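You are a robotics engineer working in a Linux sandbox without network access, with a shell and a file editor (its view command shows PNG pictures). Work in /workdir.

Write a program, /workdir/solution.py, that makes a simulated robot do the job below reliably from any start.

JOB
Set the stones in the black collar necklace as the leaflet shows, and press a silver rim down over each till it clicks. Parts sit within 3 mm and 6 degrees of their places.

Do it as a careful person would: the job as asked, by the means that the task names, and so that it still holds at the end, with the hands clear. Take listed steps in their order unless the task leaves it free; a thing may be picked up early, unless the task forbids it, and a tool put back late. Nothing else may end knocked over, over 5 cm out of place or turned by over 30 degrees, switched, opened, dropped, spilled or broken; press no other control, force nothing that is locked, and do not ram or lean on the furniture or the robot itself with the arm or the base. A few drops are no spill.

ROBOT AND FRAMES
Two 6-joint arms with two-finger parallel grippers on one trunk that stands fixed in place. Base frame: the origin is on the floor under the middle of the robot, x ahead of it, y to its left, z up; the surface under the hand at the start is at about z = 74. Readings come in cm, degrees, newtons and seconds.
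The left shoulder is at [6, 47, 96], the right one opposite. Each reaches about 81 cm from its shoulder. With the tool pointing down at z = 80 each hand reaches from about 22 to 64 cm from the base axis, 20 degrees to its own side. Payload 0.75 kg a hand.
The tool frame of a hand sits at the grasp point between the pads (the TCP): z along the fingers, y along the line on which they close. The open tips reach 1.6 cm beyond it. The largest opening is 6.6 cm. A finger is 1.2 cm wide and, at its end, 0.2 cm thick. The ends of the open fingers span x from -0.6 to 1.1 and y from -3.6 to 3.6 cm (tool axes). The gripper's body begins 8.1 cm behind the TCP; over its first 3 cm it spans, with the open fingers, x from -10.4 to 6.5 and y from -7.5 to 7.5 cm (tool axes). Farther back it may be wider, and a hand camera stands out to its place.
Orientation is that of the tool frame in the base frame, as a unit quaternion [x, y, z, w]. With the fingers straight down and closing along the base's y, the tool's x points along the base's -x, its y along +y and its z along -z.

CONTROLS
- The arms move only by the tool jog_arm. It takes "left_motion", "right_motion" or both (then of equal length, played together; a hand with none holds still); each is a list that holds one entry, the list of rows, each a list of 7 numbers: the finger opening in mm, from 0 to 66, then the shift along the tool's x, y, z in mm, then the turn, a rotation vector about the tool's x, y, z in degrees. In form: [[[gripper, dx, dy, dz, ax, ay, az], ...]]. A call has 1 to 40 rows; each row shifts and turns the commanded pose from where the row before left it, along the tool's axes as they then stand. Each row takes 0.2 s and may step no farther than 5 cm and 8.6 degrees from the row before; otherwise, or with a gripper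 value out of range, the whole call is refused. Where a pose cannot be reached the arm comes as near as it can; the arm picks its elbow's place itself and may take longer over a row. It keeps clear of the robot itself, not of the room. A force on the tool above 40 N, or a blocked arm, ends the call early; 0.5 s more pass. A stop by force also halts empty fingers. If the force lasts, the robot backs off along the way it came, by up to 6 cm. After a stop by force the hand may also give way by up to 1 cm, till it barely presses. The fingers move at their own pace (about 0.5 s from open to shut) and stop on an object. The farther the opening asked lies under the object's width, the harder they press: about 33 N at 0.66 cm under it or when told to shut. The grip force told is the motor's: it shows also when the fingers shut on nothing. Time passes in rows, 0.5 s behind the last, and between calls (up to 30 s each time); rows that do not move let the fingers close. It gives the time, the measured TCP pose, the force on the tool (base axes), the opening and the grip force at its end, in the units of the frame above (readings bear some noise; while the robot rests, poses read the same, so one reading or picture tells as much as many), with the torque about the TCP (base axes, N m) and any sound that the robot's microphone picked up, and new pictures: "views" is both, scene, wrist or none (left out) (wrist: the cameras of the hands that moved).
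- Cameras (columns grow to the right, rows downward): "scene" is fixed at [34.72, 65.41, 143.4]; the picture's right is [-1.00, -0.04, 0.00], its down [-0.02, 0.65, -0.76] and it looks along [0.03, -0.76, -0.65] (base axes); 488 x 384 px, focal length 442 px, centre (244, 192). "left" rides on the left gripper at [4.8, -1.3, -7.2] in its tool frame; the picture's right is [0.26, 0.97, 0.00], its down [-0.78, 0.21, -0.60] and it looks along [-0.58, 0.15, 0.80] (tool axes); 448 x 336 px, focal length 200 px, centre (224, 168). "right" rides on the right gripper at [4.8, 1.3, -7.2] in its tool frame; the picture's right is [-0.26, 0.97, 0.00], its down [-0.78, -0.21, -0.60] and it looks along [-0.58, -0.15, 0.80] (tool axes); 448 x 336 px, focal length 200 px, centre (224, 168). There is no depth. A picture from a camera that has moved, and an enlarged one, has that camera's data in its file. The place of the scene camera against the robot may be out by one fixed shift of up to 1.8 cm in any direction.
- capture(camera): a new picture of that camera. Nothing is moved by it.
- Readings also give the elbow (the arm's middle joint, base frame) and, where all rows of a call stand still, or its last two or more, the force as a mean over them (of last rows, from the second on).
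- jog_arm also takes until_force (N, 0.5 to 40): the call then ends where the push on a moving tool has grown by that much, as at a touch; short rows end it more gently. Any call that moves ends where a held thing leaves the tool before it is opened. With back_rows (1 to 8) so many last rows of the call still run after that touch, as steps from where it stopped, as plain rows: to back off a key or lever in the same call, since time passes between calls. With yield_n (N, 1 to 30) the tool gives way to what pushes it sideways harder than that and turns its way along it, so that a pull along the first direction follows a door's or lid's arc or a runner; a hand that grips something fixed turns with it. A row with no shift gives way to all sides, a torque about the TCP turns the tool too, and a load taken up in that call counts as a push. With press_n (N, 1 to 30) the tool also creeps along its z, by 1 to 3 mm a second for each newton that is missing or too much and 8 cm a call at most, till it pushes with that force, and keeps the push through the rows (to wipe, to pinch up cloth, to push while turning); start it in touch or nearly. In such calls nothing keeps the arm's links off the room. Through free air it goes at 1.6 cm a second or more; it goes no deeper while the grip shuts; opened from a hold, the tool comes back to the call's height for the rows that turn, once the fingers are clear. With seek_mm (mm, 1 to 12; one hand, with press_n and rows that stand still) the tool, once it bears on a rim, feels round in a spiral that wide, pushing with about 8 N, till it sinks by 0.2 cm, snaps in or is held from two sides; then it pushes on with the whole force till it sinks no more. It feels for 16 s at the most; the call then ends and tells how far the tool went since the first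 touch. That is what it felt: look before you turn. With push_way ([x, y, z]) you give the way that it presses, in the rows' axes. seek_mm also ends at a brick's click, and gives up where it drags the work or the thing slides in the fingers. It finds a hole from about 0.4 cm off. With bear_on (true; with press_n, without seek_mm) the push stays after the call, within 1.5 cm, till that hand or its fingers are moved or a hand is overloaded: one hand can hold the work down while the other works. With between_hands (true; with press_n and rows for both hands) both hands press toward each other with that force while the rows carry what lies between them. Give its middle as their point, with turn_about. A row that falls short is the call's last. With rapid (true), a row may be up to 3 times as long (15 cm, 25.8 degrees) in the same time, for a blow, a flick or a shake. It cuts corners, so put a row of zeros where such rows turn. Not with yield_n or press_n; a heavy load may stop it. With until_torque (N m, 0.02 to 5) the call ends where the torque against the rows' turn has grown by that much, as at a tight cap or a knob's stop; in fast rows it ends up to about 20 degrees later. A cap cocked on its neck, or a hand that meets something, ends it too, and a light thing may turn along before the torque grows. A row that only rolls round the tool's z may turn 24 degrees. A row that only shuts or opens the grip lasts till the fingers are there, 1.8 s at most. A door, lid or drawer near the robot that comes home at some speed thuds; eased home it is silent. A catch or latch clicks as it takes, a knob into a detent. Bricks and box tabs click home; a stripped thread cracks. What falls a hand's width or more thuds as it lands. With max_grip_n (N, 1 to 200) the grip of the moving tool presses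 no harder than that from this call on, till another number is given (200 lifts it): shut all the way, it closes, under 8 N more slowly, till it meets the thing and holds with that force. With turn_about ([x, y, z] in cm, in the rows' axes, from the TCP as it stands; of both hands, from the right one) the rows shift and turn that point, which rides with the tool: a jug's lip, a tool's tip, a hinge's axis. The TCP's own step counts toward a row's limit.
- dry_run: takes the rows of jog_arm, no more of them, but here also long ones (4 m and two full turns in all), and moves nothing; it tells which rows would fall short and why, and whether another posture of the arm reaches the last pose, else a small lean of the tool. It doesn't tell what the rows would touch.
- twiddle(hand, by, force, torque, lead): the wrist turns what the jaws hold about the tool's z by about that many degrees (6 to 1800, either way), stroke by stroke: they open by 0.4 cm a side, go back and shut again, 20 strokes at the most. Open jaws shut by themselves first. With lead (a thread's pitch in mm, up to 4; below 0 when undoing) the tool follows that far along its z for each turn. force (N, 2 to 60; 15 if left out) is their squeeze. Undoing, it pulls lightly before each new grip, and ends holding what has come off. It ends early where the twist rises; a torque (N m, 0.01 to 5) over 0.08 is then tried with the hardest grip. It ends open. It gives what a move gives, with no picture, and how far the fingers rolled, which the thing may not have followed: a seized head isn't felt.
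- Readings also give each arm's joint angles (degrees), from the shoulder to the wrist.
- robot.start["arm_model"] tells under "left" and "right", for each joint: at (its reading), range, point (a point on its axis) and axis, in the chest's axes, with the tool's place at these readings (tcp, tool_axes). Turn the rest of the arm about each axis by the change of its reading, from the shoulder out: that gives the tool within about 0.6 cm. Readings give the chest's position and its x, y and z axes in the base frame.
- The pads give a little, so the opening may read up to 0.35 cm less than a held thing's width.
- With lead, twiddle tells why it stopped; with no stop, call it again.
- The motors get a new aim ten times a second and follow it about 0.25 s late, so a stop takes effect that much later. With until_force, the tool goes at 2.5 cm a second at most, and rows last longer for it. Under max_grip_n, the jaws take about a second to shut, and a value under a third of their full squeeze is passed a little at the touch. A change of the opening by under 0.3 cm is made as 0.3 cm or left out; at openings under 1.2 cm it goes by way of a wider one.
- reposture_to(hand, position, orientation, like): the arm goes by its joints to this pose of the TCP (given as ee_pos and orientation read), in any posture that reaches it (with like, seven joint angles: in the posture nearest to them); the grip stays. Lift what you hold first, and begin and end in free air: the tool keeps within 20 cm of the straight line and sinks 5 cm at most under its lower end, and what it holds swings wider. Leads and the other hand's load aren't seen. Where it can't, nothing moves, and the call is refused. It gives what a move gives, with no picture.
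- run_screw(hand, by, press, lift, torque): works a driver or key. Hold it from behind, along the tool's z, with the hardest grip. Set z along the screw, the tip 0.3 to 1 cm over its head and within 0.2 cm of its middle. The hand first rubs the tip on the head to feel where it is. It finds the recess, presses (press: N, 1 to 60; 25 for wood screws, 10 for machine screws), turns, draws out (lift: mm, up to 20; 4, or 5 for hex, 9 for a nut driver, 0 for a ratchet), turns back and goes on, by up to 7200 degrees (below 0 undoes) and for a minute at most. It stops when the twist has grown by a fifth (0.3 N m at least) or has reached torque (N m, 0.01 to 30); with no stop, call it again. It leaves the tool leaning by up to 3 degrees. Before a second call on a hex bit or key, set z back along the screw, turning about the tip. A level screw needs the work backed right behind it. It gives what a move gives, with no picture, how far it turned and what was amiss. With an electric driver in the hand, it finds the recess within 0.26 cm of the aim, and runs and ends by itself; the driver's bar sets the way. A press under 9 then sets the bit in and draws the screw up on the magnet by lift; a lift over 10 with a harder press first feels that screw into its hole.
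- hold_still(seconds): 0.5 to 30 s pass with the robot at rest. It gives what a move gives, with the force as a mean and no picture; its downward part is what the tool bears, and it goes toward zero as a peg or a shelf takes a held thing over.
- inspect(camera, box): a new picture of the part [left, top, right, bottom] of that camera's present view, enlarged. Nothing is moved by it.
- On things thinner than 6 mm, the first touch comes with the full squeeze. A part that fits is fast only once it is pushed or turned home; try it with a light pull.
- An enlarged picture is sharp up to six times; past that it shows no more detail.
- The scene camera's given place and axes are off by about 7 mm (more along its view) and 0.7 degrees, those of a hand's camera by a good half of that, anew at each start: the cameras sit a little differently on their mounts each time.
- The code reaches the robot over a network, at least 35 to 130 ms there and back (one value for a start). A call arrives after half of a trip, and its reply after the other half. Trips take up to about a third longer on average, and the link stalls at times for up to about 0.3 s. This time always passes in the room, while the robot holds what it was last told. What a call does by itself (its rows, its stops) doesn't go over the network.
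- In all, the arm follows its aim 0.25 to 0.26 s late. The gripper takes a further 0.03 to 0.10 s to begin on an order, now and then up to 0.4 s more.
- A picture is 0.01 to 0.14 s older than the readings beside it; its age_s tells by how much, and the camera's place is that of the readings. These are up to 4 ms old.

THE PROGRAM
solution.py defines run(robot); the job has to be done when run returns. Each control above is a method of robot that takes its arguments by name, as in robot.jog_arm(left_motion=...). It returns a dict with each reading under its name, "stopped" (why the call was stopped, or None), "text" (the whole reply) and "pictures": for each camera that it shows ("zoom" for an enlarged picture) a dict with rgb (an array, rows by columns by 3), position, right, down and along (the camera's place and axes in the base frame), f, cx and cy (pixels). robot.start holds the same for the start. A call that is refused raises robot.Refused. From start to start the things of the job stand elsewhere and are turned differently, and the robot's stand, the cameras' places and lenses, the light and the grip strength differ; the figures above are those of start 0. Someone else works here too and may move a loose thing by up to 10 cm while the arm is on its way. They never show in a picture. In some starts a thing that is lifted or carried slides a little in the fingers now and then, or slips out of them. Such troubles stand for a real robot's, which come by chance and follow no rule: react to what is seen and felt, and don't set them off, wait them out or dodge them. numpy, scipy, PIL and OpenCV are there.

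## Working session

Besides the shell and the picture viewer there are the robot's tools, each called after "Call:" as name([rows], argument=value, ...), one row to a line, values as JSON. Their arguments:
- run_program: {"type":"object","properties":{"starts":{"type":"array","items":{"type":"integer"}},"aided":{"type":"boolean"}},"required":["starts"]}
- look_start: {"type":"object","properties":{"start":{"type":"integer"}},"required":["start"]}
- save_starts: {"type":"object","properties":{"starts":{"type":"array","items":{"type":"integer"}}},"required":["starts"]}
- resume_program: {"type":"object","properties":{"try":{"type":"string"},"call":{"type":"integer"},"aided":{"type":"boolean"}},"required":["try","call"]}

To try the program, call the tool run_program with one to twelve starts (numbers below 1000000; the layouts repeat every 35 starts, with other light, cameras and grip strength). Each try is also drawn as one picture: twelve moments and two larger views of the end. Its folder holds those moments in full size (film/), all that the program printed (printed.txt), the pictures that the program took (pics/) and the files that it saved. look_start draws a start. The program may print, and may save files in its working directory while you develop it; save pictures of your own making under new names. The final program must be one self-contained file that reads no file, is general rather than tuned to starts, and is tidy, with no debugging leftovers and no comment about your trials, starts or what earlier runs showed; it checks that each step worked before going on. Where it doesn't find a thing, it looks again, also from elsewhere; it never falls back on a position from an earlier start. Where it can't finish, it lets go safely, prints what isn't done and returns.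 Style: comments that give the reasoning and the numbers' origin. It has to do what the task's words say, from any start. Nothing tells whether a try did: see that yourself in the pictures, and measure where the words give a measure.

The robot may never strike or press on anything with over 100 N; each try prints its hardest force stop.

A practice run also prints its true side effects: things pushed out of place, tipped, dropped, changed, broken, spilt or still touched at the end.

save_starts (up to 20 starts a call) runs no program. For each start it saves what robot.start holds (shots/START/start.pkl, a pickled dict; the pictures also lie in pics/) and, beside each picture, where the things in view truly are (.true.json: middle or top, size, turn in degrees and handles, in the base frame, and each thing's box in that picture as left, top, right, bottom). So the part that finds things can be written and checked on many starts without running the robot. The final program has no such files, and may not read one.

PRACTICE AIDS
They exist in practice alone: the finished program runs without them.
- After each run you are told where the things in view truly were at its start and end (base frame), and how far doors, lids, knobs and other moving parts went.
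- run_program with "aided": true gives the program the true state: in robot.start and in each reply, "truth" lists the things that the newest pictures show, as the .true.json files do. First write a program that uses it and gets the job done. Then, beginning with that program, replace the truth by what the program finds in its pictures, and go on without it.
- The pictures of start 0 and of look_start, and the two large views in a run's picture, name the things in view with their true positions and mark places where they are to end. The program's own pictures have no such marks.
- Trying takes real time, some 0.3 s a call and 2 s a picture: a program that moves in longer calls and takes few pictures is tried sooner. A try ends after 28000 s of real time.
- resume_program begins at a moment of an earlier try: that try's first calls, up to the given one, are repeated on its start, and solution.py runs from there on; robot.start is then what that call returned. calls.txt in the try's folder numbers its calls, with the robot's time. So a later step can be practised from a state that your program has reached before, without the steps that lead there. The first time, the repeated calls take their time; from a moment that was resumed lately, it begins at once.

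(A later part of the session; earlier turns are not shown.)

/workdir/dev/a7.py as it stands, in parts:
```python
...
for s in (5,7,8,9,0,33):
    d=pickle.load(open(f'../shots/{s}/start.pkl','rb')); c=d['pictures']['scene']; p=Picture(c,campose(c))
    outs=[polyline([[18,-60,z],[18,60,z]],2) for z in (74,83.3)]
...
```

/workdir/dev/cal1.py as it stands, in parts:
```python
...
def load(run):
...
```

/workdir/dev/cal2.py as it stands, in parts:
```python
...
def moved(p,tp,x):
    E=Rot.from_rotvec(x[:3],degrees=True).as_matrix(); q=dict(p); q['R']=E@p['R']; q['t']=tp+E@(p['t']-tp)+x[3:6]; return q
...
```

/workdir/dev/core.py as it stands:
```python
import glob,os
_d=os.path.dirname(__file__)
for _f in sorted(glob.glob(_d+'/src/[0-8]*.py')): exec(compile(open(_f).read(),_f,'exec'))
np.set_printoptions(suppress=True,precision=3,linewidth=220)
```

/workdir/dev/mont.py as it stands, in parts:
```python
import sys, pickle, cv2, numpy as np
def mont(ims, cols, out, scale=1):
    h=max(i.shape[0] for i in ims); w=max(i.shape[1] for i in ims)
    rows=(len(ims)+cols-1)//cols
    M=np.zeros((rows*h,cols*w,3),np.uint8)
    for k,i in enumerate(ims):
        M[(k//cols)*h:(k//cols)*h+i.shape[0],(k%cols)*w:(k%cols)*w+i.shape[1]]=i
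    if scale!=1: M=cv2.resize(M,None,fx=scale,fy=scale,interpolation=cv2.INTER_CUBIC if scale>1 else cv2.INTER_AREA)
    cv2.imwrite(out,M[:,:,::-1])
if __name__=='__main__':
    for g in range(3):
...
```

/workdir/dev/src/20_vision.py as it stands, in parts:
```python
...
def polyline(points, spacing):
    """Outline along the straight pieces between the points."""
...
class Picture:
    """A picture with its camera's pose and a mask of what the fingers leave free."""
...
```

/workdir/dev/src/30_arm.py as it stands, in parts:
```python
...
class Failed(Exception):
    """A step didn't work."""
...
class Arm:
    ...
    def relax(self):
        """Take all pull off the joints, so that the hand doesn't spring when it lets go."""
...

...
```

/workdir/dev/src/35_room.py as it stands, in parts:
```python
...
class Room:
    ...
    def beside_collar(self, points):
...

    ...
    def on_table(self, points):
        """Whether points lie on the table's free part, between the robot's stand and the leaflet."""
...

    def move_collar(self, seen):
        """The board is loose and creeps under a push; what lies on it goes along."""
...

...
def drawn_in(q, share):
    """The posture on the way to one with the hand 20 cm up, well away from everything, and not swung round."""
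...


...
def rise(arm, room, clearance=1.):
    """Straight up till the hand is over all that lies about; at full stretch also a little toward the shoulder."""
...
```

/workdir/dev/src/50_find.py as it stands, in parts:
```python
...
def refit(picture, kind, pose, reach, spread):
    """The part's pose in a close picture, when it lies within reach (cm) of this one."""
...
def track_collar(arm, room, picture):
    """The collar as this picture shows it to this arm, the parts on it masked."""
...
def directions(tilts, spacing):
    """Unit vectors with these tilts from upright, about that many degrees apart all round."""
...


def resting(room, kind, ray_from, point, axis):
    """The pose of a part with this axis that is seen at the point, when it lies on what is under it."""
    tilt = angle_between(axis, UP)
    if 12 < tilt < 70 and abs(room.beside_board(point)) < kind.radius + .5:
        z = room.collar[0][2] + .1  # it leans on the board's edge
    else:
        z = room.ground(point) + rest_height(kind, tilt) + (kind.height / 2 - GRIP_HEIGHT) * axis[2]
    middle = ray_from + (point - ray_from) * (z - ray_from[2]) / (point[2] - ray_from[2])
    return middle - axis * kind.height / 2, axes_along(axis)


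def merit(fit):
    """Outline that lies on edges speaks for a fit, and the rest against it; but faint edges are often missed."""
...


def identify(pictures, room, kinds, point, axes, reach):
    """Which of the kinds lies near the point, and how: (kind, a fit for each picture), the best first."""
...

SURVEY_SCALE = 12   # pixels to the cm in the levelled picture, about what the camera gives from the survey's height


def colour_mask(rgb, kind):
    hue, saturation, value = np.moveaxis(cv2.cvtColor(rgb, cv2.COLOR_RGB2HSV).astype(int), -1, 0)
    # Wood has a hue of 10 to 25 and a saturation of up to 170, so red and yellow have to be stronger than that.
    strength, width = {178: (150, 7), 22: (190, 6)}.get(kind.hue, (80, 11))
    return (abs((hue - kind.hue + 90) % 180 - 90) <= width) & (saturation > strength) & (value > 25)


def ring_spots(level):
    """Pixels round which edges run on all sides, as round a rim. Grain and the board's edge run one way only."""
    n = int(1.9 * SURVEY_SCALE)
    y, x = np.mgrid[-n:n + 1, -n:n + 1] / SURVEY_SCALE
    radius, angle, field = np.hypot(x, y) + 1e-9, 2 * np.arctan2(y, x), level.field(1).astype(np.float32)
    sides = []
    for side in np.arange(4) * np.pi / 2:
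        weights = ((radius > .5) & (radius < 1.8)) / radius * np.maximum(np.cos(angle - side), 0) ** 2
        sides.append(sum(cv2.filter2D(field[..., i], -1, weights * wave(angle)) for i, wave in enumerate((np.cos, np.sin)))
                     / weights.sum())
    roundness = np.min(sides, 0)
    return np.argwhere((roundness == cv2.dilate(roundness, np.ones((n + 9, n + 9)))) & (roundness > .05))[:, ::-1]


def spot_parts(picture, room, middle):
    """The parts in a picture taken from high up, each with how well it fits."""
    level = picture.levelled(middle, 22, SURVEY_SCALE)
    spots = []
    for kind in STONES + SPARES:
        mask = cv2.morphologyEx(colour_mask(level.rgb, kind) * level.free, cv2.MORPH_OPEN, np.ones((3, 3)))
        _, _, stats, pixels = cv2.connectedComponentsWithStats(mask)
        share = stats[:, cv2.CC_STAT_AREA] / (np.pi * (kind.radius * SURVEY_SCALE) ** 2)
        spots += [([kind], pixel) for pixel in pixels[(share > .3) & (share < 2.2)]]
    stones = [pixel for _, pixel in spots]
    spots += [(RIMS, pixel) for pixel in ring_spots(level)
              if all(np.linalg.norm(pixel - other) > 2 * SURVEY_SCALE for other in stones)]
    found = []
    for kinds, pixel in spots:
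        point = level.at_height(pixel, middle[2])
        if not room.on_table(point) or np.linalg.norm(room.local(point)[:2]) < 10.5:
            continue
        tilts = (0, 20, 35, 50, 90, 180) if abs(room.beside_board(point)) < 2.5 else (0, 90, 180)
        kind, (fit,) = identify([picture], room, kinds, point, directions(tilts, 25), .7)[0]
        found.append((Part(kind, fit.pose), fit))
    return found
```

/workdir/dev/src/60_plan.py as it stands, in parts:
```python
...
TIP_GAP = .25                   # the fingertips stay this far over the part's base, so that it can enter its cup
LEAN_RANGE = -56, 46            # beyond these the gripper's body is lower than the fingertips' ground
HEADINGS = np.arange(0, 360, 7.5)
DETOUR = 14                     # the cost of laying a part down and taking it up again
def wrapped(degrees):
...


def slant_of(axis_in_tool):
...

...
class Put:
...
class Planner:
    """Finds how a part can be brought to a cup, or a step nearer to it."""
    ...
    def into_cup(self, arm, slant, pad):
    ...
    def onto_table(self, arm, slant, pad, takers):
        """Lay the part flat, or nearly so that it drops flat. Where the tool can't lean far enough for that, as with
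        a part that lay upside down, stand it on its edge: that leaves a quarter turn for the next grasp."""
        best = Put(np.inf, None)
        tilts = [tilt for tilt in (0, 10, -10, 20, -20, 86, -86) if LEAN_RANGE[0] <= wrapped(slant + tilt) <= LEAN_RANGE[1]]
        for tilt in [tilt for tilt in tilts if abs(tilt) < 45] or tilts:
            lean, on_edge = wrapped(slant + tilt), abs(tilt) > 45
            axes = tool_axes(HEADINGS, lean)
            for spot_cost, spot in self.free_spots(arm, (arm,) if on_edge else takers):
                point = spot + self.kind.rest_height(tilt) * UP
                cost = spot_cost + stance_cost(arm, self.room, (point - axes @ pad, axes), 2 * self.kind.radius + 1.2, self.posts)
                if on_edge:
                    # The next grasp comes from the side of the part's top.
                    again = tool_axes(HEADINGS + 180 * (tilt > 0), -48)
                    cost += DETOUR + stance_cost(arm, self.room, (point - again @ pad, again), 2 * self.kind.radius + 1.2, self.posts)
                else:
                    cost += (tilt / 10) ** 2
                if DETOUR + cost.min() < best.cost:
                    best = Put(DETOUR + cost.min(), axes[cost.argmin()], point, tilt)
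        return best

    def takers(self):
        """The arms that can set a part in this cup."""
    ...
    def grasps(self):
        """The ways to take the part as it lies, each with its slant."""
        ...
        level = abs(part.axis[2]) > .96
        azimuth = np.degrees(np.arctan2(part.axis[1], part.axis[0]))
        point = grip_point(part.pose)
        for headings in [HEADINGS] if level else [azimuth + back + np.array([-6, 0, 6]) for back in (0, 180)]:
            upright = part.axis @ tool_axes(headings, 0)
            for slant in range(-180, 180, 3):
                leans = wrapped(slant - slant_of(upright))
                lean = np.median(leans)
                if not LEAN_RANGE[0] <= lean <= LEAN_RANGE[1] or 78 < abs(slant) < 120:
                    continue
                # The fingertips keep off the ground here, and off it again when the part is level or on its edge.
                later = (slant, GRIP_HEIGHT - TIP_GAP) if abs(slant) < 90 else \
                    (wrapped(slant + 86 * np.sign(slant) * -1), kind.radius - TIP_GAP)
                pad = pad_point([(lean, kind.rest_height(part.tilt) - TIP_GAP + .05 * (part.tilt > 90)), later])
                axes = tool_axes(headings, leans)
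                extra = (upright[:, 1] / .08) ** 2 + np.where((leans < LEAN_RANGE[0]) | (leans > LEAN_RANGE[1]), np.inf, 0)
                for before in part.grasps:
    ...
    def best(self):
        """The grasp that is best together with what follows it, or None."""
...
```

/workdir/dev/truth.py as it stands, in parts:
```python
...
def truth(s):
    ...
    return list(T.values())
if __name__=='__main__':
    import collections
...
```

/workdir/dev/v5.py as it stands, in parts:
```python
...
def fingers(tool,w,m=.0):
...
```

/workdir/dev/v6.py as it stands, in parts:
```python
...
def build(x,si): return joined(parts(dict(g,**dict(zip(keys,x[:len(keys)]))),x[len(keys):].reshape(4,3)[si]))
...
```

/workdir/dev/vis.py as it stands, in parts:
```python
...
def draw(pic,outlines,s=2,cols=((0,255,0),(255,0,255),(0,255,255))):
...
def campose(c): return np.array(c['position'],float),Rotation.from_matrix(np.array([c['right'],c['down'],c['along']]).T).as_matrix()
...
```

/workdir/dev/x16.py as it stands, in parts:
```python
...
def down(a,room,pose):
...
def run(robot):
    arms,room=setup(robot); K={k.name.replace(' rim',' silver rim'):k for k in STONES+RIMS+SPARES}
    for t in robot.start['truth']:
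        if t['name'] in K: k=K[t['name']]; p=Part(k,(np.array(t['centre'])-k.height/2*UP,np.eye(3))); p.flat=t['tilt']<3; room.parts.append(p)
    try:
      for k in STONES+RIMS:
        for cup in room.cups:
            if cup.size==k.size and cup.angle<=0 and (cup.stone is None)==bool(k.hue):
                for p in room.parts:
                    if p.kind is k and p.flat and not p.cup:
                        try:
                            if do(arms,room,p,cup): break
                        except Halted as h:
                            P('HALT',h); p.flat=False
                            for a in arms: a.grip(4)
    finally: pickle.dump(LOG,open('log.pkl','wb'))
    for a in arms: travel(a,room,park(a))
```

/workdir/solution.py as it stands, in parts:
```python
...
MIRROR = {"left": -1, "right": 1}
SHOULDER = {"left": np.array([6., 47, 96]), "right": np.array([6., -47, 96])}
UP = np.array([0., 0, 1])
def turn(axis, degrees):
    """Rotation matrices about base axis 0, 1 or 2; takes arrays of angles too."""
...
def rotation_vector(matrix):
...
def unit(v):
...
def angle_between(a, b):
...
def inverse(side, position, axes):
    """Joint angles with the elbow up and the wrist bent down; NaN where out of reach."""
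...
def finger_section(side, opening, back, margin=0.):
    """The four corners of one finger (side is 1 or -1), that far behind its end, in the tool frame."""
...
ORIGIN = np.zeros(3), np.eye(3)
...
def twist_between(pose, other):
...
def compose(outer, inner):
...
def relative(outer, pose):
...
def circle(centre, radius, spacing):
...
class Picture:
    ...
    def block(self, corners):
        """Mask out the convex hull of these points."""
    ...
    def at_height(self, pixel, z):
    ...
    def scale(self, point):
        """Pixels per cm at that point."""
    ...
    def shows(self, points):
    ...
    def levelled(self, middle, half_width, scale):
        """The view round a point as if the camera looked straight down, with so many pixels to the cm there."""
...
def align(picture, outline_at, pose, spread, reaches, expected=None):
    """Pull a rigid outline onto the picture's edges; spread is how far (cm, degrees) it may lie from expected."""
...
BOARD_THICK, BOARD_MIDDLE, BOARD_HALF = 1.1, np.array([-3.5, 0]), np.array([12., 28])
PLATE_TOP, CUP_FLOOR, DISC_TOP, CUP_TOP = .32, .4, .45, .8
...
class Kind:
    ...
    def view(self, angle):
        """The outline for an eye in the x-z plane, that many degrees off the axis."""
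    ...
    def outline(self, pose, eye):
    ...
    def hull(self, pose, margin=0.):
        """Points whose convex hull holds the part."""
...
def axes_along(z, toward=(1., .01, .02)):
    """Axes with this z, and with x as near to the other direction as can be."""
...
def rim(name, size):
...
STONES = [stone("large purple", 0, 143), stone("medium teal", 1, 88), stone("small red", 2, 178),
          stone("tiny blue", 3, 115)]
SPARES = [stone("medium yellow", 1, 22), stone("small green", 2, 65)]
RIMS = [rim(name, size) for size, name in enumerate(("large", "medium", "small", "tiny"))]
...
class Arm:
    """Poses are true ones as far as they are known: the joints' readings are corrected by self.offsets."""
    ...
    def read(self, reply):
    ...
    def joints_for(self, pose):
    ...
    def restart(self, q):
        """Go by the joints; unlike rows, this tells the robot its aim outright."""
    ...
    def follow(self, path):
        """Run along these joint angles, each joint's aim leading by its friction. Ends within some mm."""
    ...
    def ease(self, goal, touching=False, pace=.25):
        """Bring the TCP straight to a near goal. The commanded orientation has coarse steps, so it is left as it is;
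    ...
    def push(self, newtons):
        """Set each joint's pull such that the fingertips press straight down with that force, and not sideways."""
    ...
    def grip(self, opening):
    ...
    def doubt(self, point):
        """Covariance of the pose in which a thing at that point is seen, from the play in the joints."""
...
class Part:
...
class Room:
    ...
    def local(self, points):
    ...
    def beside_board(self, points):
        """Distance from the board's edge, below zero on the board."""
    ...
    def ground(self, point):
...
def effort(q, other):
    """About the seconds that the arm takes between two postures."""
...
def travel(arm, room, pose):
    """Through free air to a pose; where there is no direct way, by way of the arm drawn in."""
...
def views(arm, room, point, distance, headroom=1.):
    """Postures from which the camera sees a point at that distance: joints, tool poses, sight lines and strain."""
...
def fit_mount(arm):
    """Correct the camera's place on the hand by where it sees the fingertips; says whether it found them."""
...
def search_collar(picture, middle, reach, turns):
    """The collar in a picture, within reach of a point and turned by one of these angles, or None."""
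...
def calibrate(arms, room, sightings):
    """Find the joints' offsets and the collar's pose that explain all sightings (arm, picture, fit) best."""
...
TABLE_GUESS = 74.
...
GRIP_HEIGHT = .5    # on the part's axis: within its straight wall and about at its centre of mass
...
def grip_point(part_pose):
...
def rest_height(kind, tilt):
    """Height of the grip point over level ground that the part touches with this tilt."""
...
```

```bash
cd /workdir/dev; python3 - <<'E'
s=open('src/60_plan.py').read()
s=s.replace(''' or 78 < abs(slant) < 120:''',''':''')
s=s.replace('''                later = (slant, GRIP_HEIGHT - TIP_GAP) if abs(slant) < 90 else \\
                    (wrapped(slant + 86 * np.sign(slant) * -1), kind.radius - TIP_GAP)
''','''                later = (slant, GRIP_HEIGHT - TIP_GAP) if LEAN_RANGE[0] - 20 <= slant <= LEAN_RANGE[1] + 20 else \\
                    (slant - ON_EDGE * np.sign(slant), kind.radius - TIP_GAP)
''')
s=s.replace("(0, 10, -10, 20, -20, 86, -86)","(0, 10, -10, 20, -20, ON_EDGE, -ON_EDGE)")
s=s.replace("HEADINGS = np","ON_EDGE = 86                    # a part stands within some 10 degrees of 90; if it topples, then onto its base\nHEADINGS = np")
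open('src/60_plan.py','w').write(s)

s=open('src/50_find.py').read()
s=s.replace('''    if 12 < tilt < 70 and abs(room.beside_board(point)) < kind.radius + .5:
        z = room.collar[0][2] + .1  # it leans on the board's edge
    else:
        z = room.ground(point) + rest_height(kind, tilt)''','''    if 12 < tilt < 70 and abs(room.beside_board(point)) < kind.radius + .5:
        z = room.board_top + .1  # it leans on the board's edge
    else:
        z = room.ground(point) + kind.rest_height(tilt)''')
a=s.index('def colour_mask'); b=s.index('def ring_spots')
s=s[:a]+'''def colour_masks(picture, kinds):
    """Where the picture has each stone's colour. The wood, which fills most of it, tells the colour cast."""
    pixels = picture.smooth[::4, ::4].reshape(-1, 3)
    wood = pixels[(pixels.mean(1) > 50) & (pixels[:, 0] > 1.1 * pixels[:, 2])]
    gains = np.clip(WOOD / np.median(wood / wood[:, 1:2], 0), .88, 1.12) if len(wood) > 200 else 1
    hue, saturation, value = np.moveaxis(cv2.cvtColor((picture.rgb * gains / 255).astype(np.float32), cv2.COLOR_RGB2HSV), -1, 0)
    for kind in kinds:
        # The wood's own hue lies between red and yellow, so those two have to be strong to count.
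        strength, width = (.6, 6) if kind.hue < 30 else (.26, 13)
        yield (abs((hue / 2 - kind.hue + 90) % 180 - 90) <= width) & (saturation > strength) & (value > .1)


'''+s[b:]
s=s.replace("SURVEY_SCALE = 12 ","WOOD = np.array([1.16, 1, .78])  # red, green and blue of the table and the board in white light\nSURVEY_SCALE = 12 ")
a=s.index('def spot_parts')
s=s[:a]+'''def spot_parts(picture, room, middle, on_collar_too):
    """The parts that a picture from high up shows whole."""
    level = picture.levelled(middle, 22, SURVEY_SCALE)
    spots = []
    for kind, mask in zip(STONES + SPARES, colour_masks(level, STONES + SPARES)):
        _, _, stats, pixels = cv2.connectedComponentsWithStats(cv2.morphologyEx(mask * level.free, cv2.MORPH_OPEN, np.ones((3, 3))))
        share = stats[:, cv2.CC_STAT_AREA] / (np.pi * (kind.radius * SURVEY_SCALE) ** 2)
        spots += [([kind], pixel) for pixel in pixels[(share > .3) & (share < 2.2)]]
    spots += [(RIMS, pixel) for pixel in ring_spots(level)
              if all(np.linalg.norm(pixel - stone) > 2 * SURVEY_SCALE for _, stone in spots)]
    parts = []
    for kinds, pixel in spots:
        point = level.at_height(pixel, middle[2])
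        if not room.on_table(point) or (room.beside_collar(point) < .5 and not on_collar_too) \\
                or not picture.shows(circle(point, 1, 1)[0]).all():
            continue
        tilts = [0, 180] + [20, 35, 50] * int(abs(room.beside_board(point)) < 2.5)
        # A rim on its edge looks much like the board's edge, so it is only looked for away from there.
        tilts += [90] * int(kinds is not RIMS or abs(room.beside_board(point)) > 2.5)
        kind, (fit,) = identify([picture], room, kinds, point, directions(tilts, 25), .7)[0]
        if merit(fit) > (0 if kind.hue else 1.5):
            parts.append(Part(kind, fit.pose, merit(fit)))
    return parts


def crossing(pictures, points):
    """The point nearest to the sight lines from the pictures' cameras through these points."""
    across = [np.eye(3) - np.outer(*[unit(point - picture.pose[0])] * 2) for picture, point in zip(pictures, points)]
    return np.linalg.solve(sum(across) + 1e-3 * np.eye(3), sum(m @ point for m, point in zip(across, points)) + 1e-3 * points[0])
'''
open('src/50_find.py','w').write(s)
E
cat > src/70_eyes.py <<'E'
# ---------------------------------------------------------------- looking about
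SURE = 4.5  # a rim with this merit in the survey is one; corners and shadows stay under it, and so do a few rims


def parking(arm):
    """Over the table's near corner on the arm's own side, clear of the other arm's work."""
    return np.array([28, -42. * MIRROR[arm.side], 97]), turn(1, 180)


def steep(sight):
    return (angle_between(sight, -UP) / 25) ** 2


class Lookout:
    """Works one arm at a time, and keeps the room's model up to date with the hands' cameras."""

    def __init__(self, robot):
        self.robot = robot
        self.arms = [Arm(robot, side) for side in MIRROR]
        self.arm = self.arms[0]
        # The collar has to be in the reach of both hands, so the search for it starts straight ahead.
        self.room = Room((np.array([56, 0, TABLE_GUESS + BOARD_THICK]), np.eye(3)))

    def use(self, arm):
        if arm is not self.arm:
            travel(self.arm, self.room, parking(self.arm))
            self.arm = arm

    def look_at(self, point, distance, half_height, wish, arms=None):
        """A picture of a point from about that distance; wish(sight lines, joints) is the cost of a view."""
        for farther in (1, 1.3, 1.7):
            options = []
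            for arm in arms or self.arms:
                q, poses, sight, cost = views(arm, self.room, point, distance * farther)
                if len(q):
                    cost = cost + wish(sight, q) + .3 * effort(q, arm.q) + 2.5 * (arm is not self.arm)
                    options.append((cost.min(), arm, poses[cost.argmin()]))
            if options:
                _, arm, pose = min(options, key=lambda option: option[0])
                self.use(arm)
                travel(arm, self.room, pose)
                return arm.look(point, half_height, .15)
        raise Failed("no view")

    def get_ready(self):
        """Find where each camera sits on its hand, where the collar is and how far each joint reads wrong."""
        for arm in self.arms:
            arm.restart(inverse(arm.side, *parking(arm)))
        for arm in self.arms:
            self.use(arm)
            for opening in (4.5, 3.5, 5.5):
                arm.grip(opening)
                if fit_mount(arm):
                    break
                # The fingertips didn't stand out against what is behind them.
                travel(arm, self.room, (arm.pose[0] + [4, 7 * MIRROR[arm.side], 0], parking(arm)[1]))
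        self.find_collar()
        sightings = []
        for arm in self.arms[::1 if self.arm is self.arms[0] else -1]:
            used = []

            def unlike_before(sight, q):
                apart = np.min([np.linalg.norm((q - other) * [1, 1, 1, 1, 1, .3], axis=1) for other in used], 0) if used else 0
                return steep(sight) / 3 - apart / 15

            for distance in (42, 34, 26, 20, 20, 17):
                middle = compose(self.room.collar, ([-2, 0, DISC_TOP], np.eye(3)))[0]
                picture = self.look_at(middle, distance, 11, unlike_before, [arm])
                used.append(picture.q)
                yaw = rotation_vector(self.room.collar[1])[2]
                fit = search_collar(picture, self.room.collar[0], 5, yaw + np.arange(-9, 10, 3))
                if fit:
                    sightings.append((arm, picture, fit, arm.doubt(fit.pose[0])))
                    calibrate(self.arms, self.room, sightings)

    def find_collar(self):
        for shift in ([0, 0, 0], [-6, -14, 0], [-6, 14, 0], [-14, 0, 0]):
            point = self.room.collar[0] + shift
            picture = self.look_at(point, 42, 24, lambda sight, q: steep(sight))
            fit = search_collar(picture, point, 22, np.arange(0, 360, 5))
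            if fit:
                return self.room.move_collar(fit.pose)
        raise Failed("the collar is not to be seen")

    def survey(self, middle, radius, enough=lambda: False, on_collar_too=True):
        """Look over the table within that radius, picture by picture, till all of it is seen or enough is found."""
        room = self.room
        cells = np.array([[x, y, room.board_top] for x in range(21, 80, 3) for y in range(-66, 67, 3)])
        cells = cells[room.on_table(cells) & (np.linalg.norm((cells - middle)[:, :2], axis=1) < radius)]
        cells = cells[(room.beside_collar(cells) > 0) | on_collar_too]
        while len(cells) and not enough():
            # A picture takes in some 11 cm all round; go on where that brings most, the arm's own side first.
            gain = (np.linalg.norm(cells[:, None] - cells, axis=2) < 11).sum(1)
            far = np.linalg.norm(cells - SHOULDER[self.arm.side], axis=1) + np.linalg.norm(cells - self.arm.pose[0], axis=1)
            target = cells[np.argmax(gain - .4 * far)]
            seen = np.linalg.norm(cells - target, axis=1) < 4
            try:
                picture = self.look_at(target, 32, 12, lambda sight, q: steep(sight))
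            except Halted:
                raise
            except Failed:
                cells = cells[~seen]
                continue
            seen |= np.all([picture.shows(cells + offset) for offset in circle(0, 3, 2.4)[0]], 0)
            cells = cells[~seen]
            for part in spot_parts(picture, room, target, on_collar_too):
                self.note(part)

    def note(self, part):
        """Enter a part in the room, unless it is one that is known better already."""
        room = self.room
        if not part.kind.hue and any(np.linalg.norm((cup.pose(room.collar)[0] - part.middle)[:2]) < .6 and
                                     not any(other.cup is cup for other in room.parts) for cup in room.cups):
            return  # an empty cup is a ring too
        for other in room.parts:
            apart = np.linalg.norm((other.middle - part.middle)[:2])
            if other.cup:
                if apart < (1.2 if other.kind is part.kind or (other.kind in RIMS and not part.kind.hue) else 0):
                    return
            elif apart < 2.2 and (other.kind is part.kind or not (other.kind.hue and part.kind.hue)):
                # Colour is surer than a ring.
                if not other.examined and (bool(part.kind.hue), part.merit) > (bool(other.kind.hue), other.merit):
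                    other.kind, other.pose, other.merit = part.kind, part.pose, part.merit
                return
        room.parts.append(part)

    def examine(self, part):
        """Make sure of a part's kind and pose from two close, slanting views; says whether it is there."""
        room, pictures, point = self.room, [], part.middle

        def slanting(sight, q):
            # From straight above, a part looks much the same either way up.
            cost = ((angle_between(sight, -UP) - 40) / 10) ** 2
            for picture in pictures:
                cost += (np.maximum(55 - angle_between(sight, point - picture.pose[0]), 0) / 12) ** 2
            return cost

        for _ in range(2):
            pictures.append(self.look_at(point, 16, 3.6, slanting, [self.arm] if pictures else None))
            if part.kind.hue:
                mask = next(colour_masks(pictures[-1], [part.kind])) * pictures[-1].free
                if mask.sum() < (.8 * part.kind.radius * pictures[-1].scale(point)) ** 2:
                    return False
        kinds = [part.kind] if part.kind.hue else RIMS
        kind, fits = identify(pictures, room, kinds, point, directions(range(0, 181, 15), 15), 1.8)[0]
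        if sum(fit.matched for fit in fits) < .45 * sum(fit.length for fit in fits) or sum(map(merit, fits)) < 2:
            return False
        axis = fits[0].pose[1][:, 2]
        middles = [fit.pose[0] + axis * kind.height / 2 for fit in fits]
        middle = crossing(pictures, middles)
        if room.beside_collar(middle) < 1:
            pose = middle - axis * kind.height / 2, axes_along(axis)
        else:
            # With nothing to lean on, a part that is nearly level is level.
            if angle_between(axis, UP) < (12 if abs(room.beside_board(middle)) < 2.5 else 25):
                axis = UP
            pose = resting(room, kind, middle + 20 * UP, middle, axis)
        part.kind, part.pose, part.examined = kind, pose, True
        return True
E
cat > src/80_hands.py <<'E'
# ---------------------------------------------------------------- taking and setting a part
SQUEEZE = .8        # cm under a part's width: from 0.66 on the grip has its full 33 N
CENTRED = .08       # cm: a rim's mouth is that much wider than the cup, and a stone's chamfer more
HOVER = .8          # of a part's base over its seat: clear of the cup's wall, and little enough for a stone to drop
PUSHES = 8, 13, 17, 20, 23, 26, 29  # N; a push fit needs up to about 25
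FORCE_LIMIT = 35    # N as read, under the 40 at which the robot stops and backs off


def good(fit, share=.42):
    return fit.length > 2 and fit.matched > share * fit.length


def tip_heights(tool, opening, pose):
    """How far the corners of the fingertips lie over the plane of this pose's base."""
    corners = np.vstack([finger_section(side, opening, 0) for side in (1, -1)]) @ tool[1].T + tool[0]
    return (corners - pose[0]) @ pose[1][:, 2]


class Setter(Lookout):
    def __init__(self, robot):
        super().__init__(robot)
        self.part = None    # the part in the hand
        self.held = None    # and its pose in the tool frame

    def lower(self, position, axes):
        """A short way in nearly free air; the last cm is left to Arm.ease."""
        arm = self.arm
        goal = arm.joints_for((position, axes))
        if not np.isfinite(goal).all():
            raise Failed("out of reach")
        arm.follow(np.linspace(arm.q, goal, 3)[1:])

    def take(self, part, plan):
        """Close the fingers on a part, going by two pictures on the way down."""
        self.use(plan.arm)
        arm, kind, pose = self.arm, part.kind, part.pose

        def over(axes, height):
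            return grip_point(pose) - axes @ plan.pad + height * UP

        tips = tip_heights((over(plan.axes, 0), plan.axes), plan.opening, (pose[0], np.eye(3))).min() + pose[0][2]
        clear = kind.hull(pose)[:, 2].max() - tips + .4
        arm.opening = plan.opening
        travel(arm, self.room, (over(plan.axes, clear + 2.7), plan.axes))
        for reach in (1.6, .8):
            tilt_doubt = 1 if part.tilt < 1 else 3
            fit = refit(arm.look(grip_point(pose), 3.2), kind, pose, reach, [.4] * 3 + [tilt_doubt] * 3)
            if not good(fit):
                part.examined = False
                raise Failed(f"the {kind.name} isn't where it was")
            pose = fit.pose[0], pose[1] if part.tilt < 1 else fit.pose[1]
            if reach > 1:
                self.lower(over(plan.axes, clear), plan.axes)
        for height in (clear - .3, .5, 0):
            if height == 0 or np.linalg.norm(over(arm.pose[1], height) - arm.pose[0]) > .25:
                arm.ease(over(arm.pose[1], height))
        part.grasps.append(plan.axes)
        arm.grip(2 * kind.radius - SQUEEZE)
        if arm.width < arm.opening + .25:
            part.examined = False
            raise Failed(f"the fingers missed the {kind.name}")
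        # Closing centres the part between the fingers and squares it to them.
        position, axes = relative(arm.pose, pose)
        axis = unit(axes[:, 2] * [1, 0, 1])
        self.part, self.held = part, (grip_point((position, axes)) * [1, 0, 1] - GRIP_HEIGHT * axis, axes_along(axis))

    def lift(self):
        """Lift the part and see just how it sits in the fingers."""
        arm, part = self.arm, self.part
        arm.ease(arm.pose[0] + .7 * UP, touching=True)
        rise(arm, self.room, .8)
        picture = arm.look(grip_point(compose(arm.pose, self.held)), 2.5)
        expected = compose(picture.tool, self.held)
        fit = refit(picture, part.kind, expected, .4, [.1] * 3 + [1.5 if part.tilt < 1 else 3] * 3)
        self.held = relative(picture.tool, fit.pose)
        if not self.watch_hold(picture)[1]:
            part.examined = False
            raise Failed(f"the {part.kind.name} sits badly in the fingers")

    def watch_hold(self, picture):
        """Whether the part has slid in the fingers, and whether its pose there is known."""
        kind, pose = self.part.kind, compose(picture.tool, self.held)
        if self.arm.width < self.arm.opening + .25:
            raise Failed(f"the {kind.name} slipped out")
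        stayed = align(picture, lambda at: kind.outline(at, picture.pose[0]), pose, [.01] * 3 + [.1] * 3, [1.5])
        free = refit(picture, kind, pose, .6, [.2] * 3 + [6] * 3)
        # A free fit always gains a little, and may catch on the cup behind; so it has to be clearly better.
        slid = merit(free) > merit(stayed) + .18 * stayed.length and good(free, .5)
        if slid:
            self.held = relative(picture.tool, free.pose)
        return slid, slid or good(stayed, .35)

    def let_go(self, spare):
        arm = self.arm
        arm.grip(arm.width + spare)
        self.part = None
        arm.ease(arm.pose[0] + .9 * UP, touching=True)
        rise(arm, self.room, .8)

    def lay_down(self, put):
        """Set the part on the table or the board, feeling for it, since its height is only known to some mm."""
        arm, part = self.arm, self.part

        def over(axes, height):
            return put.spot - axes @ grip_point(self.held) + height * UP

        travel(arm, self.room, (over(put.axes, 4.5), put.axes))
        self.lower(over(put.axes, 1.4), put.axes)
        arm.ease(over(arm.pose[1], .6))
        for depth in (.3, .7, 1.1):
            arm.ease(over(arm.pose[1], -depth), touching=True)
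            if arm.pose[0][2] > over(arm.pose[1], .3 - depth)[2]:
                break
        arm.relax()
        pose = compose(arm.pose, self.held)
        middle = pose[0] + pose[1][:, 2] * part.kind.height / 2
        part.pose = resting(self.room, part.kind, middle + 20 * UP, middle, pose[1][:, 2] if abs(put.tilt) > 45 else UP)
        part.examined, part.grasps = part.examined and put.tilt == 0, []
        self.let_go(1.2)

    def line_up(self, cup, axes):
        """Bring the part to hover over its cup. Part and cup are measured in the same picture, so the arm's errors
        drop out. Gives the cup's seat as this arm sees it, or None if the part has slid and needs a new stance."""
        arm, room, kind = self.arm, self.room, self.part.kind
        seat = cup.pose(room.collar)[0]

        def over(axes, height):
            return seat - axes @ self.held[0] + height * UP

        travel(arm, room, (over(axes, 3.5), axes))
        for look in range(10):
            picture = arm.look(seat + .6 * UP, 6)
            slant = slant_of(self.held[1][:, 2])
            self.watch_hold(picture)
            if abs(slant_of(self.held[1][:, 2]) - slant) > 3:
                rise(arm, room)
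                return None
            picture.block(kind.hull(compose(picture.tool, self.held), .05))
            fit = track_collar(arm, room, picture)
            if not good(fit):
                raise CollarLost("the collar isn't where it was")
            seat = cup.pose(fit.pose)[0]
            miss = arm.pose[0] - over(arm.pose[1], 0)
            if look == 0:
                # A rim has to pass over the stone's dome.
                self.lower(over(axes, 1.4 if kind.hue else 2), axes)
            elif look > 1 and np.hypot(*miss[:2]) < CENTRED * (1 + max(look - 5, 0) / 4) and miss[2] < HOVER + .2:
                return seat
            else:
                arm.ease(over(arm.pose[1], HOVER))
        raise Failed(f"the {kind.name} won't line up with its cup")

    def press(self):
        """Push the rim down, harder and harder, till it clicks."""
        arm = self.arm
        arm.clicked = False
        try:
            arm.push(3, arm.q)
            anchor = arm.q
            for newtons in PUSHES:
                if arm.clicked or np.linalg.norm(arm.force) > FORCE_LIMIT:
                    break
                arm.push(newtons, anchor)
            arm.relax()
        except Halted:
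            # Let go before anything else, or the rim takes the collar up with it.
            arm.grip(arm.width + .5)
            self.part = None
            regain(arm, self.room)
        return arm.clicked

    def sits_in(self, part, cup):
        """Look whether the part lies level in the middle of its cup, and note where the collar has got to."""
        arm, room = self.arm, self.room
        picture = arm.look(cup.pose(room.collar, 1)[0], 6)
        free = picture.free.copy()
        picture.block(part.kind.hull(cup.pose(room.collar), .3))
        collar = track_collar(arm, room, picture)
        if not good(collar):
            raise CollarLost("the collar isn't where it was")
        room.move_collar(collar.pose)
        picture.free = free
        fit = refit(picture, part.kind, cup.pose(collar.pose), .8, [.4, .4, .05, 5, 5, 5])
        position, axes = relative(cup.pose(collar.pose), fit.pose)
        return good(fit) and np.hypot(*grip_point((position, axes))[:2]) < .2 and angle_between(axes[:, 2], UP) < 9

    def set_in(self, cup, seat):
        """From the hover: drop the stone, or press the rim. Lowered any farther, a stone would be cocked by the
        fingertips landing on the cup's wall."""
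        arm, part = self.arm, self.part
        part.pose, part.examined = cup.pose(self.room.collar), False
        if not part.kind.hue:
            if seat is not None:
                arm.ease(seat - arm.pose[1] @ self.held[0] + .25 * UP, touching=True)
            if self.press():
                part.cup = cup
        if self.part:
            self.let_go(.5)
        if self.sits_in(part, cup) and part.kind.hue:
            part.cup = cup
        if not part.cup:
            raise Failed(f"the {part.kind.name} didn't go home")


class CollarLost(Failed):
    """The board has been moved."""


def regain(arm, room):
    """After a stop: up by rows, which need no knowledge of the aim, and then tell the robot the aim anew."""
    for height in (2, 1):
        try:
            rise(arm, room, height)
        except Halted:
            continue
    for share in (.1, .5, 1):
        try:
            return arm.restart(drawn_in(arm.q, share))
        except arm.robot.Refused:
            continue
E
cat > src/90_main.py <<'E'
# ---------------------------------------------------------------- the job
ATTEMPTS = 22  # steps for each kind of part: two that both lie upside down take about ten


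class Job(Setter):
    def __init__(self, robot):
        super().__init__(robot)
        self.lost_at = None

    def open_cups(self, kind):
        """The cups that are ready for a part of this kind, from right to left."""
        room = self.room
        cups = [cup for cup in room.cups if cup.size == kind.size
                and sum(part.cup is cup for part in room.parts) == (0 if kind.hue else 1)]
        return sorted(cups, key=lambda cup: cup.pose(room.collar)[0][1])

    def loose(self, kinds):
        """The parts of these kinds that aren't home, the surest first."""
        return sorted((part for part in self.room.parts if part.kind in kinds and not part.cup),
                      key=lambda part: (not part.examined, -part.merit))

    def all_seen(self):
        wanted = len(self.room.cups)
        return len(self.loose(STONES)) >= wanted and sum(part.merit > SURE for part in self.loose(RIMS)) >= wanted \
            and len(self.loose(SPARES)) >= len(SPARES)

    def forget(self, part):
        self.room.parts.remove(part)
        if part.examined or part.kind.hue or part.merit > SURE:
            self.lost_at = part.middle

    def search(self, kind):
        """A part is wanting: it was moved, has rolled off, was taken for another size, or was overlooked."""
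        doubtful = [part for part in self.loose(RIMS) if not part.examined and not kind.hue]
        if doubtful:
            part = min(doubtful, key=lambda part: (abs(part.kind.size - kind.size), -part.merit))
            if not self.examine(part):
                self.forget(part)
        else:
            for part in self.loose(STONES + RIMS):
                self.room.parts.remove(part)
            self.survey(self.room.collar[0], 60)

    def step(self, kind):
        """Bring one part of this kind home, or a step nearer to that."""
        if self.lost_at is not None:
            middle, self.lost_at, count = self.lost_at, None, len(self.loose([kind]))
            self.survey(middle, 13, lambda: sum(part.merit > SURE or bool(kind.hue) for part in self.loose([kind])) > count)
        cups = self.open_cups(kind)
        parts = sorted(self.loose([kind])[:len(cups)], key=lambda part: part.middle[1])
        if not parts:
            return self.search(kind)
        # The part farther to the left goes to the left cup; begin on the side of the arm that is out.
        index = -1 if self.arm.side == "left" else 0
        part = parts[index]
        cup = cups[index] if len(parts) == len(cups) else cups[-1 if self.room.local(part.middle)[1] > 0 else 0]
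        cup = next((near for near in cups if np.linalg.norm(near.pose(self.room.collar)[0] - part.pose[0]) < 2), cup)
        if not part.examined:
            if not self.examine(part):
                return self.forget(part)
            if part.kind is not kind:
                return
        planner = Planner(self.arms, self.room, part, cup)
        plan = planner.best()
        if plan is None:
            part.examined = False
            raise Failed(f"there is no way to take the {kind.name}")
        on_cup = not kind.hue and part.tilt < 8 and np.hypot(*(part.pose[0] - cup.pose(self.room.collar)[0])[:2]) < .4
        self.take(part, plan)
        if on_cup and len(part.grasps) % 2 == 0:
            # It rests on its cup already and may be half on, so it is only pressed again.
            return self.set_in(cup, None)
        self.lift()
        self.deliver(planner)

    def deliver(self, planner):
        """Take the held part to its cup; where this hand can't do that with this hold, lay it down for a better one."""
        for _ in range(3):
            slant, pad = slant_of(self.held[1][:, 2]), grip_point(self.held)
            put = planner.into_cup(self.arm, slant, pad)
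            if put.cost > 2 * DETOUR or tip_heights(ORIGIN, self.arm.width, self.held).min() < -.05:
                break
            seat = self.line_up(planner.cup, put.axes)
            if seat is not None:
                return self.set_in(planner.cup, seat)
        self.put_aside(planner)

    def put_aside(self, planner):
        put = planner.onto_table(self.arm, slant_of(self.held[1][:, 2]), grip_point(self.held), planner.takers())
        if put.axes is None:
            # No free place suits this hold, so the part goes back to where it came from.
            put = Put(0, self.part.grasps[-1], grip_point(self.part.pose), self.part.tilt)
        self.lay_down(put)

    def recover(self, why):
        """Get the hand free and empty after a step has failed."""
        arm, part = self.arm, self.part
        fell_at = arm.pose[0]
        if isinstance(why, Halted):
            regain(arm, self.room)
        if part and arm.width < arm.opening + .25:
            self.part = None
            self.room.parts.remove(part)
            self.lost_at = fell_at
        if not self.part:
            arm.grip(max(arm.opening, arm.width + .5))
        rise(arm, self.room)
        if isinstance(why, CollarLost):
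            self.find_collar()
        if self.part:
            cup = next(cup for cup in self.room.cups if cup.size == part.kind.size)
            self.put_aside(Planner(self.arms, self.room, part, cup))

    def attempt(self, action, *arguments):
        """Do a step; if it fails, clear up after it. Says whether it went through."""
        try:
            action(*arguments)
            return True
        except Failed as failure:
            why = failure
        for _ in range(3):
            print(f"Trying again: {why}.")
            try:
                self.recover(why)
                break
            except Failed as failure:
                why = failure
        return False

    def work(self):
        if not any(self.attempt(self.get_ready) for _ in range(2)):
            return
        self.attempt(self.survey, self.room.collar[0], 46, self.all_seen, False)
        # The leaflet's order: the stones from the middle outward, and then the rims in the same way.
        left = dict.fromkeys(STONES + RIMS, ATTEMPTS)
        while kind := next((kind for kind in left if left[kind] and self.open_cups(kind)), None):
            left[kind] -= 1
            self.attempt(self.step, kind)

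    def clear_hands(self):
        if self.part:
            self.let_go(1)
        rise(self.arm, self.room)
        travel(self.arm, self.room, parking(self.arm))


def run(robot):
    job = Job(robot)
    job.work()
    job.attempt(job.clear_hands) or job.attempt(job.clear_hands)
    for kind in STONES + RIMS:
        wanting = sum(cup.size == kind.size for cup in job.room.cups) - sum(bool(part.cup) for part in job.room.parts if part.kind is kind)
        if wanting:
            print(f"Not done: {wanting} x {kind.name}.")
E
cat > xlog.py <<'E'
# ---- development logging only
import pickle,time,traceback,functools
np.set_printoptions(suppress=True,precision=2,linewidth=220)
OUT=open('out.txt','w',buffering=1); LOG=[]; JOB=[None]; _print=print
def now(): return max(a.reply['time'] for a in JOB[0].arms) if JOB[0] else 0
def P(*a): _print('%4.0f'%now(),*a,file=OUT)
def print(*a): P('!!',*a); (_print(*a) if a[0].startswith('Not') else None)
def pack(pic): return dict(shot=dict(jpg=cv2.imencode('.png',pic.rgb)[1],f=pic.focal,cx=pic.centre[0]+.5,cy=pic.centre[1]+.5),pose=pic.pose,free=np.packbits(pic.free),tool=pic.tool,q=pic.q)
def keep(tag,pics,**k):
    LOG.append(dict(tag=tag,t=now(),pics=[pack(p) for p in pics],collar=JOB[0].room.collar,side=JOB[0].arm.side,**k)); return '#%d'%(len(LOG)-1)
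def tr(name,pt,r=2.5):
    T=[t for t in JOB[0].arm.reply.get('truth',[]) if t['name'].endswith(name.split()[-1]) and np.linalg.norm(np.array(t['centre'])-pt)<r]
    return ' '.join('<%s %s T%s>'%(t['name'].split()[0],t['centre'],t['tilt']) for t in T)
def wrap(owner,name,after=None,before=None):
    f=getattr(owner,name) if owner else globals()[name]
    @functools.wraps(f)
    def g(*a,**k):
        if before: before(*a,**k)
        r=f(*a,**k)
        if after: after(r,*a,**k)
        return r
    if owner: setattr(owner,name,g)
    else: globals()[name]=g
def fs(f): return '%.2f/%.1f'%(f.matched/max(f.length,.01),f.length)
def ps(p): return '%s %s T%.0f'%(p.kind.name,p.middle.round(1),p.tilt)
wrap(Job,'__init__',lambda r,s,robot: JOB.__setitem__(0,s))
wrap(None,'fit_mount',lambda r,a: r or P('mount failed',a.side))
wrap(None,'search_collar',lambda r,pic,*a: r or P('no collar',keep('nocollar',[pic])))
wrap(Lookout,'get_ready',lambda r,s: P('ready',s.room.collar[0],*[a.offsets.round(1) for a in s.arms]))
wrap(None,'spot_parts',lambda r,pic,room,mid,oc: keep('tile',[pic],pt=mid))
wrap(Lookout,'survey',lambda r,s,m,rad,*a: P('survey',m,rad,'; '.join('%s %.0f,%.0f T%.0f m%.0f'%(p.kind.name[:2]+p.kind.name.split()[1][:3],*p.middle[:2],p.tilt,p.merit) for p in s.room.parts if not p.cup)))
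def _id(r,pics,room,kinds,point,axes,reach):
    if len(pics)>1: P(' identify',keep('examine',pics,kinds=[k.name for k in kinds],pt=point,best=(r[0][0].name,[f.pose for f in r[0][1]])),' | '.join('%s T%.0f m%.1f'%(k.name[:6],angle_between(f[0].pose[1][:,2],UP),sum(map(merit,f))) for k,f in r),*map(fs,r[0][1]))
wrap(None,'identify',_id)
wrap(Lookout,'examine',lambda r,s,p: P('examined',r,ps(p),tr(p.kind.name,p.middle)))
def _plan(r,s):
    if r: P('PLAN',ps(s.part),'cup',s.cup.angle,r.arm.side,'cost %.1f slant %.0f lean %.0f'%(r.cost,slant_of(s.part.axis@r.axes),slant_of(r.axes[2])),'pad',r.pad,'open %.1f'%r.opening)
wrap(Planner,'best',_plan)
CTX=['']
def ctx(n): return lambda *a,**k: CTX.__setitem__(0,n)
def _refit(r,pic,kind,pose,reach,spread):
    n=keep(CTX[0],[pic],kind=kind.name,fit=r.pose,prior=pose); d=twist_between(pose,r.pose)
    if CTX[0]!='watch': P('  refit',CTX[0],n,fs(r),d[:3],'%.1f'%angle_between(pose[1][:,2],r.pose[1][:,2]))
    else:
        st=align(pic,lambda at: kind.outline(at,pic.pose[0]),pose,[.01]*3+[.1]*3,[1.5]); W[:]=[n,fs(st),fs(r),'%.2f %.0f'%(np.linalg.norm(d[:3]),angle_between(pose[1][:,2],r.pose[1][:,2]))]
W=[]
wrap(None,'refit',_refit)
wrap(Setter,'take',lambda r,s,p,pl: P('  took w %.2f'%(s.arm.width-2*p.kind.radius),'off pad',grip_point(s.held)-pl.pad,'tipgap %.2f'%tip_heights(ORIGIN,s.arm.width,s.held).min()),ctx('take'))
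wrap(Setter,'lift',lambda r,s: P('  lifted',*W,'tipgap %.2f'%tip_heights(ORIGIN,s.arm.width,s.held).min()),ctx('lift'))
wrap(Setter,'watch_hold',lambda r,s,pic: (r[0] or not r[1]) and P('  HOLD',r,*W),ctx('watch'))
CUP=[None]
def _track(r,arm,room,pic):
    s=JOB[0]
    if s.part and CUP[0]: P('   over',*W,'collar',fs(r),relative(CUP[0].pose(r.pose),compose(pic.tool,s.held))[0])
    else: P('   collar',fs(r),r.pose[0]-room.collar[0])
wrap(None,'track_collar',_track)
wrap(Setter,'line_up',None,lambda s,cup,axes: CUP.__setitem__(0,cup))
PU=[]
wrap(Arm,'push',lambda r,a,n,anchor: PU.append('%d:z%.2f,xy%.2f,F%.0f/%.0f%s'%(n,*(lambda d:(d[2],np.hypot(*d[:2])))(a.pose[0]-PU[0]),np.hypot(*a.force[:2]),a.force[2],' SNAP'*a.clicked)))
wrap(Setter,'press',lambda r,s: P('  press',r,*PU[1:],'end',s.arm.pose[0]-PU[0],tr('rim',s.arm.pose[0],3)),lambda s: PU.__setitem__(slice(None),[s.arm.pose[0]]))
wrap(Setter,'sits_in',lambda r,s,p,cup: P('  SITS',r,p.kind.name,tr(p.kind.name,cup.pose(s.room.collar)[0],1.5)),ctx('sits'))
wrap(Setter,'lay_down',lambda r,s,put: P('  laid',tr('stone',put.spot),tr('rim',put.spot)),lambda s,put: P('  LAY',put.spot,'tilt',put.tilt,'lean %.0f'%slant_of(put.axes[2]),'cost %.1f'%put.cost))
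_run=run
def run(robot):
    try: _run(robot); P('END')
    except BaseException: P(traceback.format_exc()); raise
    finally: pickle.dump(LOG,open('log.pkl','wb'))
E
sed -i 's/\[0-8\]\*.py/[0-9]*.py/' core.py; cat > build.sh <<'E'
#!/bin/bash
# usage: build.sh [extra.py ...]  -> /workdir/solution.py  (no extras = final program; xlog.py = logging)
cd /workdir/dev; python3 - "$@" <<'PY'
import glob,sys
fs=sorted(glob.glob('src/[0-9]*.py'))+sys.argv[1:]
open('../solution.py','w').write('\n\n\n'.join(open(f).read().strip('\n') for f in fs)+'\n')
PY
python3 -m py_compile ../solution.py && rm -rf ../__pycache__
E
./build.sh xlog.py; python3 -m pyflakes ../solution.py 2>&1 | head; python3 --version
```

```text
python3.13: No module named pyflakes
Python 3.13.15
```

```bash
cd /workdir/dev; cat > p1.py <<'E'
import sys,time,pickle
from core import *
from truth import truth
class R: pass
K={k.name.replace(' rim',' silver rim'):k for k in STONES+RIMS+SPARES}
def mk(s):
    r=R(); r.start=pickle.load(open(f'../shots/{s}/start.pkl','rb')); j=Job(r); T=truth(s)
    b=[t for t in T if 'yellow' in t['name']]; c=[t for t in T if 'collar' in t['name']]
    B=np.array(b[0]['centre'][:2])+[7.5,-18.8] if b else np.array(c[0]['centre'][:2])-[1.5,0]
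    B=np.round((B-[48.5,0])/5)*5+[48.5,0]
    room=j.room; room.collar=(np.r_[B+[3.5,0],75.1],np.eye(3))
    for n,o in (('medium yellow stone',(-7.5,18.8)),('small green stone',(5.5,24.1))): room.parts.append(Part(K[n],(np.r_[B+o,75.1],np.eye(3))))
    for t in T:
        k=K.get(t['name'])
        if k and k not in SPARES:
            c=np.array(t['centre']); l=c[:2]-B; d=abs(l)-[12,28]; n=np.eye(3)[d.argmax()]*np.sign(l[d.argmax()]); a=np.radians(t['tilt'])
            ax=np.sin(a)*n+np.cos(a)*UP; room.parts.append(Part(k,resting(room,k,c+20*UP,c,ax),examined=True))
    for a in j.arms: a.q=inverse(a.side,*parking(a))
    return j
if __name__=='__main__':
  for s in map(int,sys.argv[1:]):
    j=mk(s); room=j.room; out=[]; t0=time.time()
    for k in STONES+RIMS:
        for it in range(8):
            cups=j.open_cups(k); parts=sorted(j.loose([k]),key=lambda p:p.middle[1])
            if not cups or not parts: break
            p,cup=parts[0],cups[0]; pl=Planner(j.arms,room,p,cup); b=pl.best(); tag='%s%s'%(k.name[0:2],'s' if k.hue else 'r')+('T%.0f'%p.tilt if p.tilt>3 else '')
            if b is None: out.append(tag+':NONE@%.0f,%.0f'%tuple(p.middle[:2])); p.cup=cup; continue
            sl=slant_of(p.axis@b.axes); put=pl.into_cup(b.arm,sl,b.pad)
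            try:
                travel(type('A',(),dict(side=b.arm.side,q=b.arm.q,offsets=b.arm.offsets,joints_for=b.arm.joints_for,follow=lambda x:0)),room,(grip_point(p.pose)-b.axes@b.pad+4.2*UP,b.axes))
            except Failed: out.append('NOWAY')
            if put.cost<2*DETOUR:
                if b.cost>9 or p.tilt>60: out.append('%s:%s%.0f(%.0f/%.0f)'%(tag,b.arm.side[0],b.cost,slant_of(b.axes[2]),sl))
                p.cup=cup; p.pose=cup.pose(room.collar)
            else:
                put=pl.onto_table(b.arm,sl,b.pad,pl.takers()); out.append('%s:%s%.0f LAY%d(%.0f>%.0f)'%(tag,b.arm.side[0],b.cost,put.tilt,slant_of(b.axes[2]),slant_of(put.axes[2])))
                ax=put.axes@b.axes.T@p.axis if abs(put.tilt)>45 else UP; p.pose=resting(room,k,put.spot+20*UP,put.spot,ax)
    print(s,'%.0fs'%(time.time()-t0),' '.join(out),flush=True)
E
(python3 p1.py $(seq 0 17) > o1.txt 2>&1 & python3 p1.py $(seq 18 34) > o2.txt 2>&1; wait); cat o1.txt o2.txt | cut -c1-330
```

```text
0 6s 
1 5s smsT90:r5(-51/39)
2 10s mesT180:l31 LAY-86(-54>40) mesT86:l4(-50/36) tis:l16 LAY0(-21>-21) tisT180:l32 LAY-86(-54>40) tisT86:l3(-53/33)
3 6s 
4 9s tir:r15 LAY0(-15>-15)
5 5s 
6 8s smr:r15 LAY0(-9>-9)
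7 6s smsT180:r31 LAY86(39>-55) smsT86:r4(-50/36)
8 7s 
9 8s tis:l15 LAY0(-9>-9)
10 7s sms:NONE@64,22
11 10s tis:l15 LAY0(-9>-9)
12 13s tisT167:l31 LAY86(32>-49) tisT86:l18 LAY0(32>-54) tirT180:r31 LAY86(39>-55) tirT86:r16 LAY0(-53>33)
13 7s tir:r15 LAY0(-24>-24)
14 6s 
15 7s mesT180:l32 LAY-86(-51>43) mesT86:l4(-47/39) smsT180:l31 LAY-86(-51>43) smsT86:l4(-50/36)
16 8s tis:l16 LAY0(-30>-30)
17 8s sms:l17 LAY0(-39>-39) tis:l16 LAY0(-39>-39)
18 7s tir:r15 LAY0(-27>-27)
19 10s tirT43:r15 LAY0(-13>30)
20 8s mesT180:r40 LAY-86(-51>43) mesT86:r4(-47/39) smsT180:l31 LAY-86(-51>43) smsT86:l4(-53/33)
21 5s smsT90:l4(-54/36)
22 10s tisT180:l31 LAY86(39>-55) tisT86:l5(-47/39) tir:r15 LAY0(-12>-12)
23 7s smr:r15 LAY0(-9>-9)
24 9s tisT90:l17 LAY10(30>-50)
25 10s sms:l16 LAY0(-24>-24) tis:l16 LAY0(-36>-36)
26 6s 
27 7s 
28 8s smr:r15 LAY0(-21>-21)
29 5s 
30 7s merT36:r15 LAY0(-12>24)
31 6s tirT180:r30 LAY-86(-54>40) tirT86:r4(-47/39)
32 9s sms:l15 LAY0(-15>-15)
33 7s mesT180:l32 LAY-86(-51>43) mesT86:l4(-47/39) tisT180:l31 LAY-86(-51>43) tisT86:l4(-47/39)
34 6s tir:r15 LAY0(-33>-33)
```

```bash
cd /workdir/dev; cat > a8.py <<'E'
import pickle
from vis import *
from mont import mont
from p1 import mk
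ims=[]
for s in (10,8,29,18):
    d=pickle.load(open(f'../shots/{s}/start.pkl','rb')); c=d['pictures']['scene']; p=Picture(c,campose(c)); B=mk(s).room.collar[0]-[3.5,0,1.1]
    outs=[polyline(B+np.array([[12,-28,1.1],[12,28,1.1],[-12,28,1.1]]),1.5),polyline(B+np.array([[12.5,-20,0],[12.5,20,0],[12.5+.46*28,20,28],[12.5+.46*28,-20,28],[12.5,-20,0]]),1.5)]
    ims.append(draw(p,outs,2))
mont(ims,2,'m.png',.85)
E
python3 a8.py
```

```text
(no output)
```

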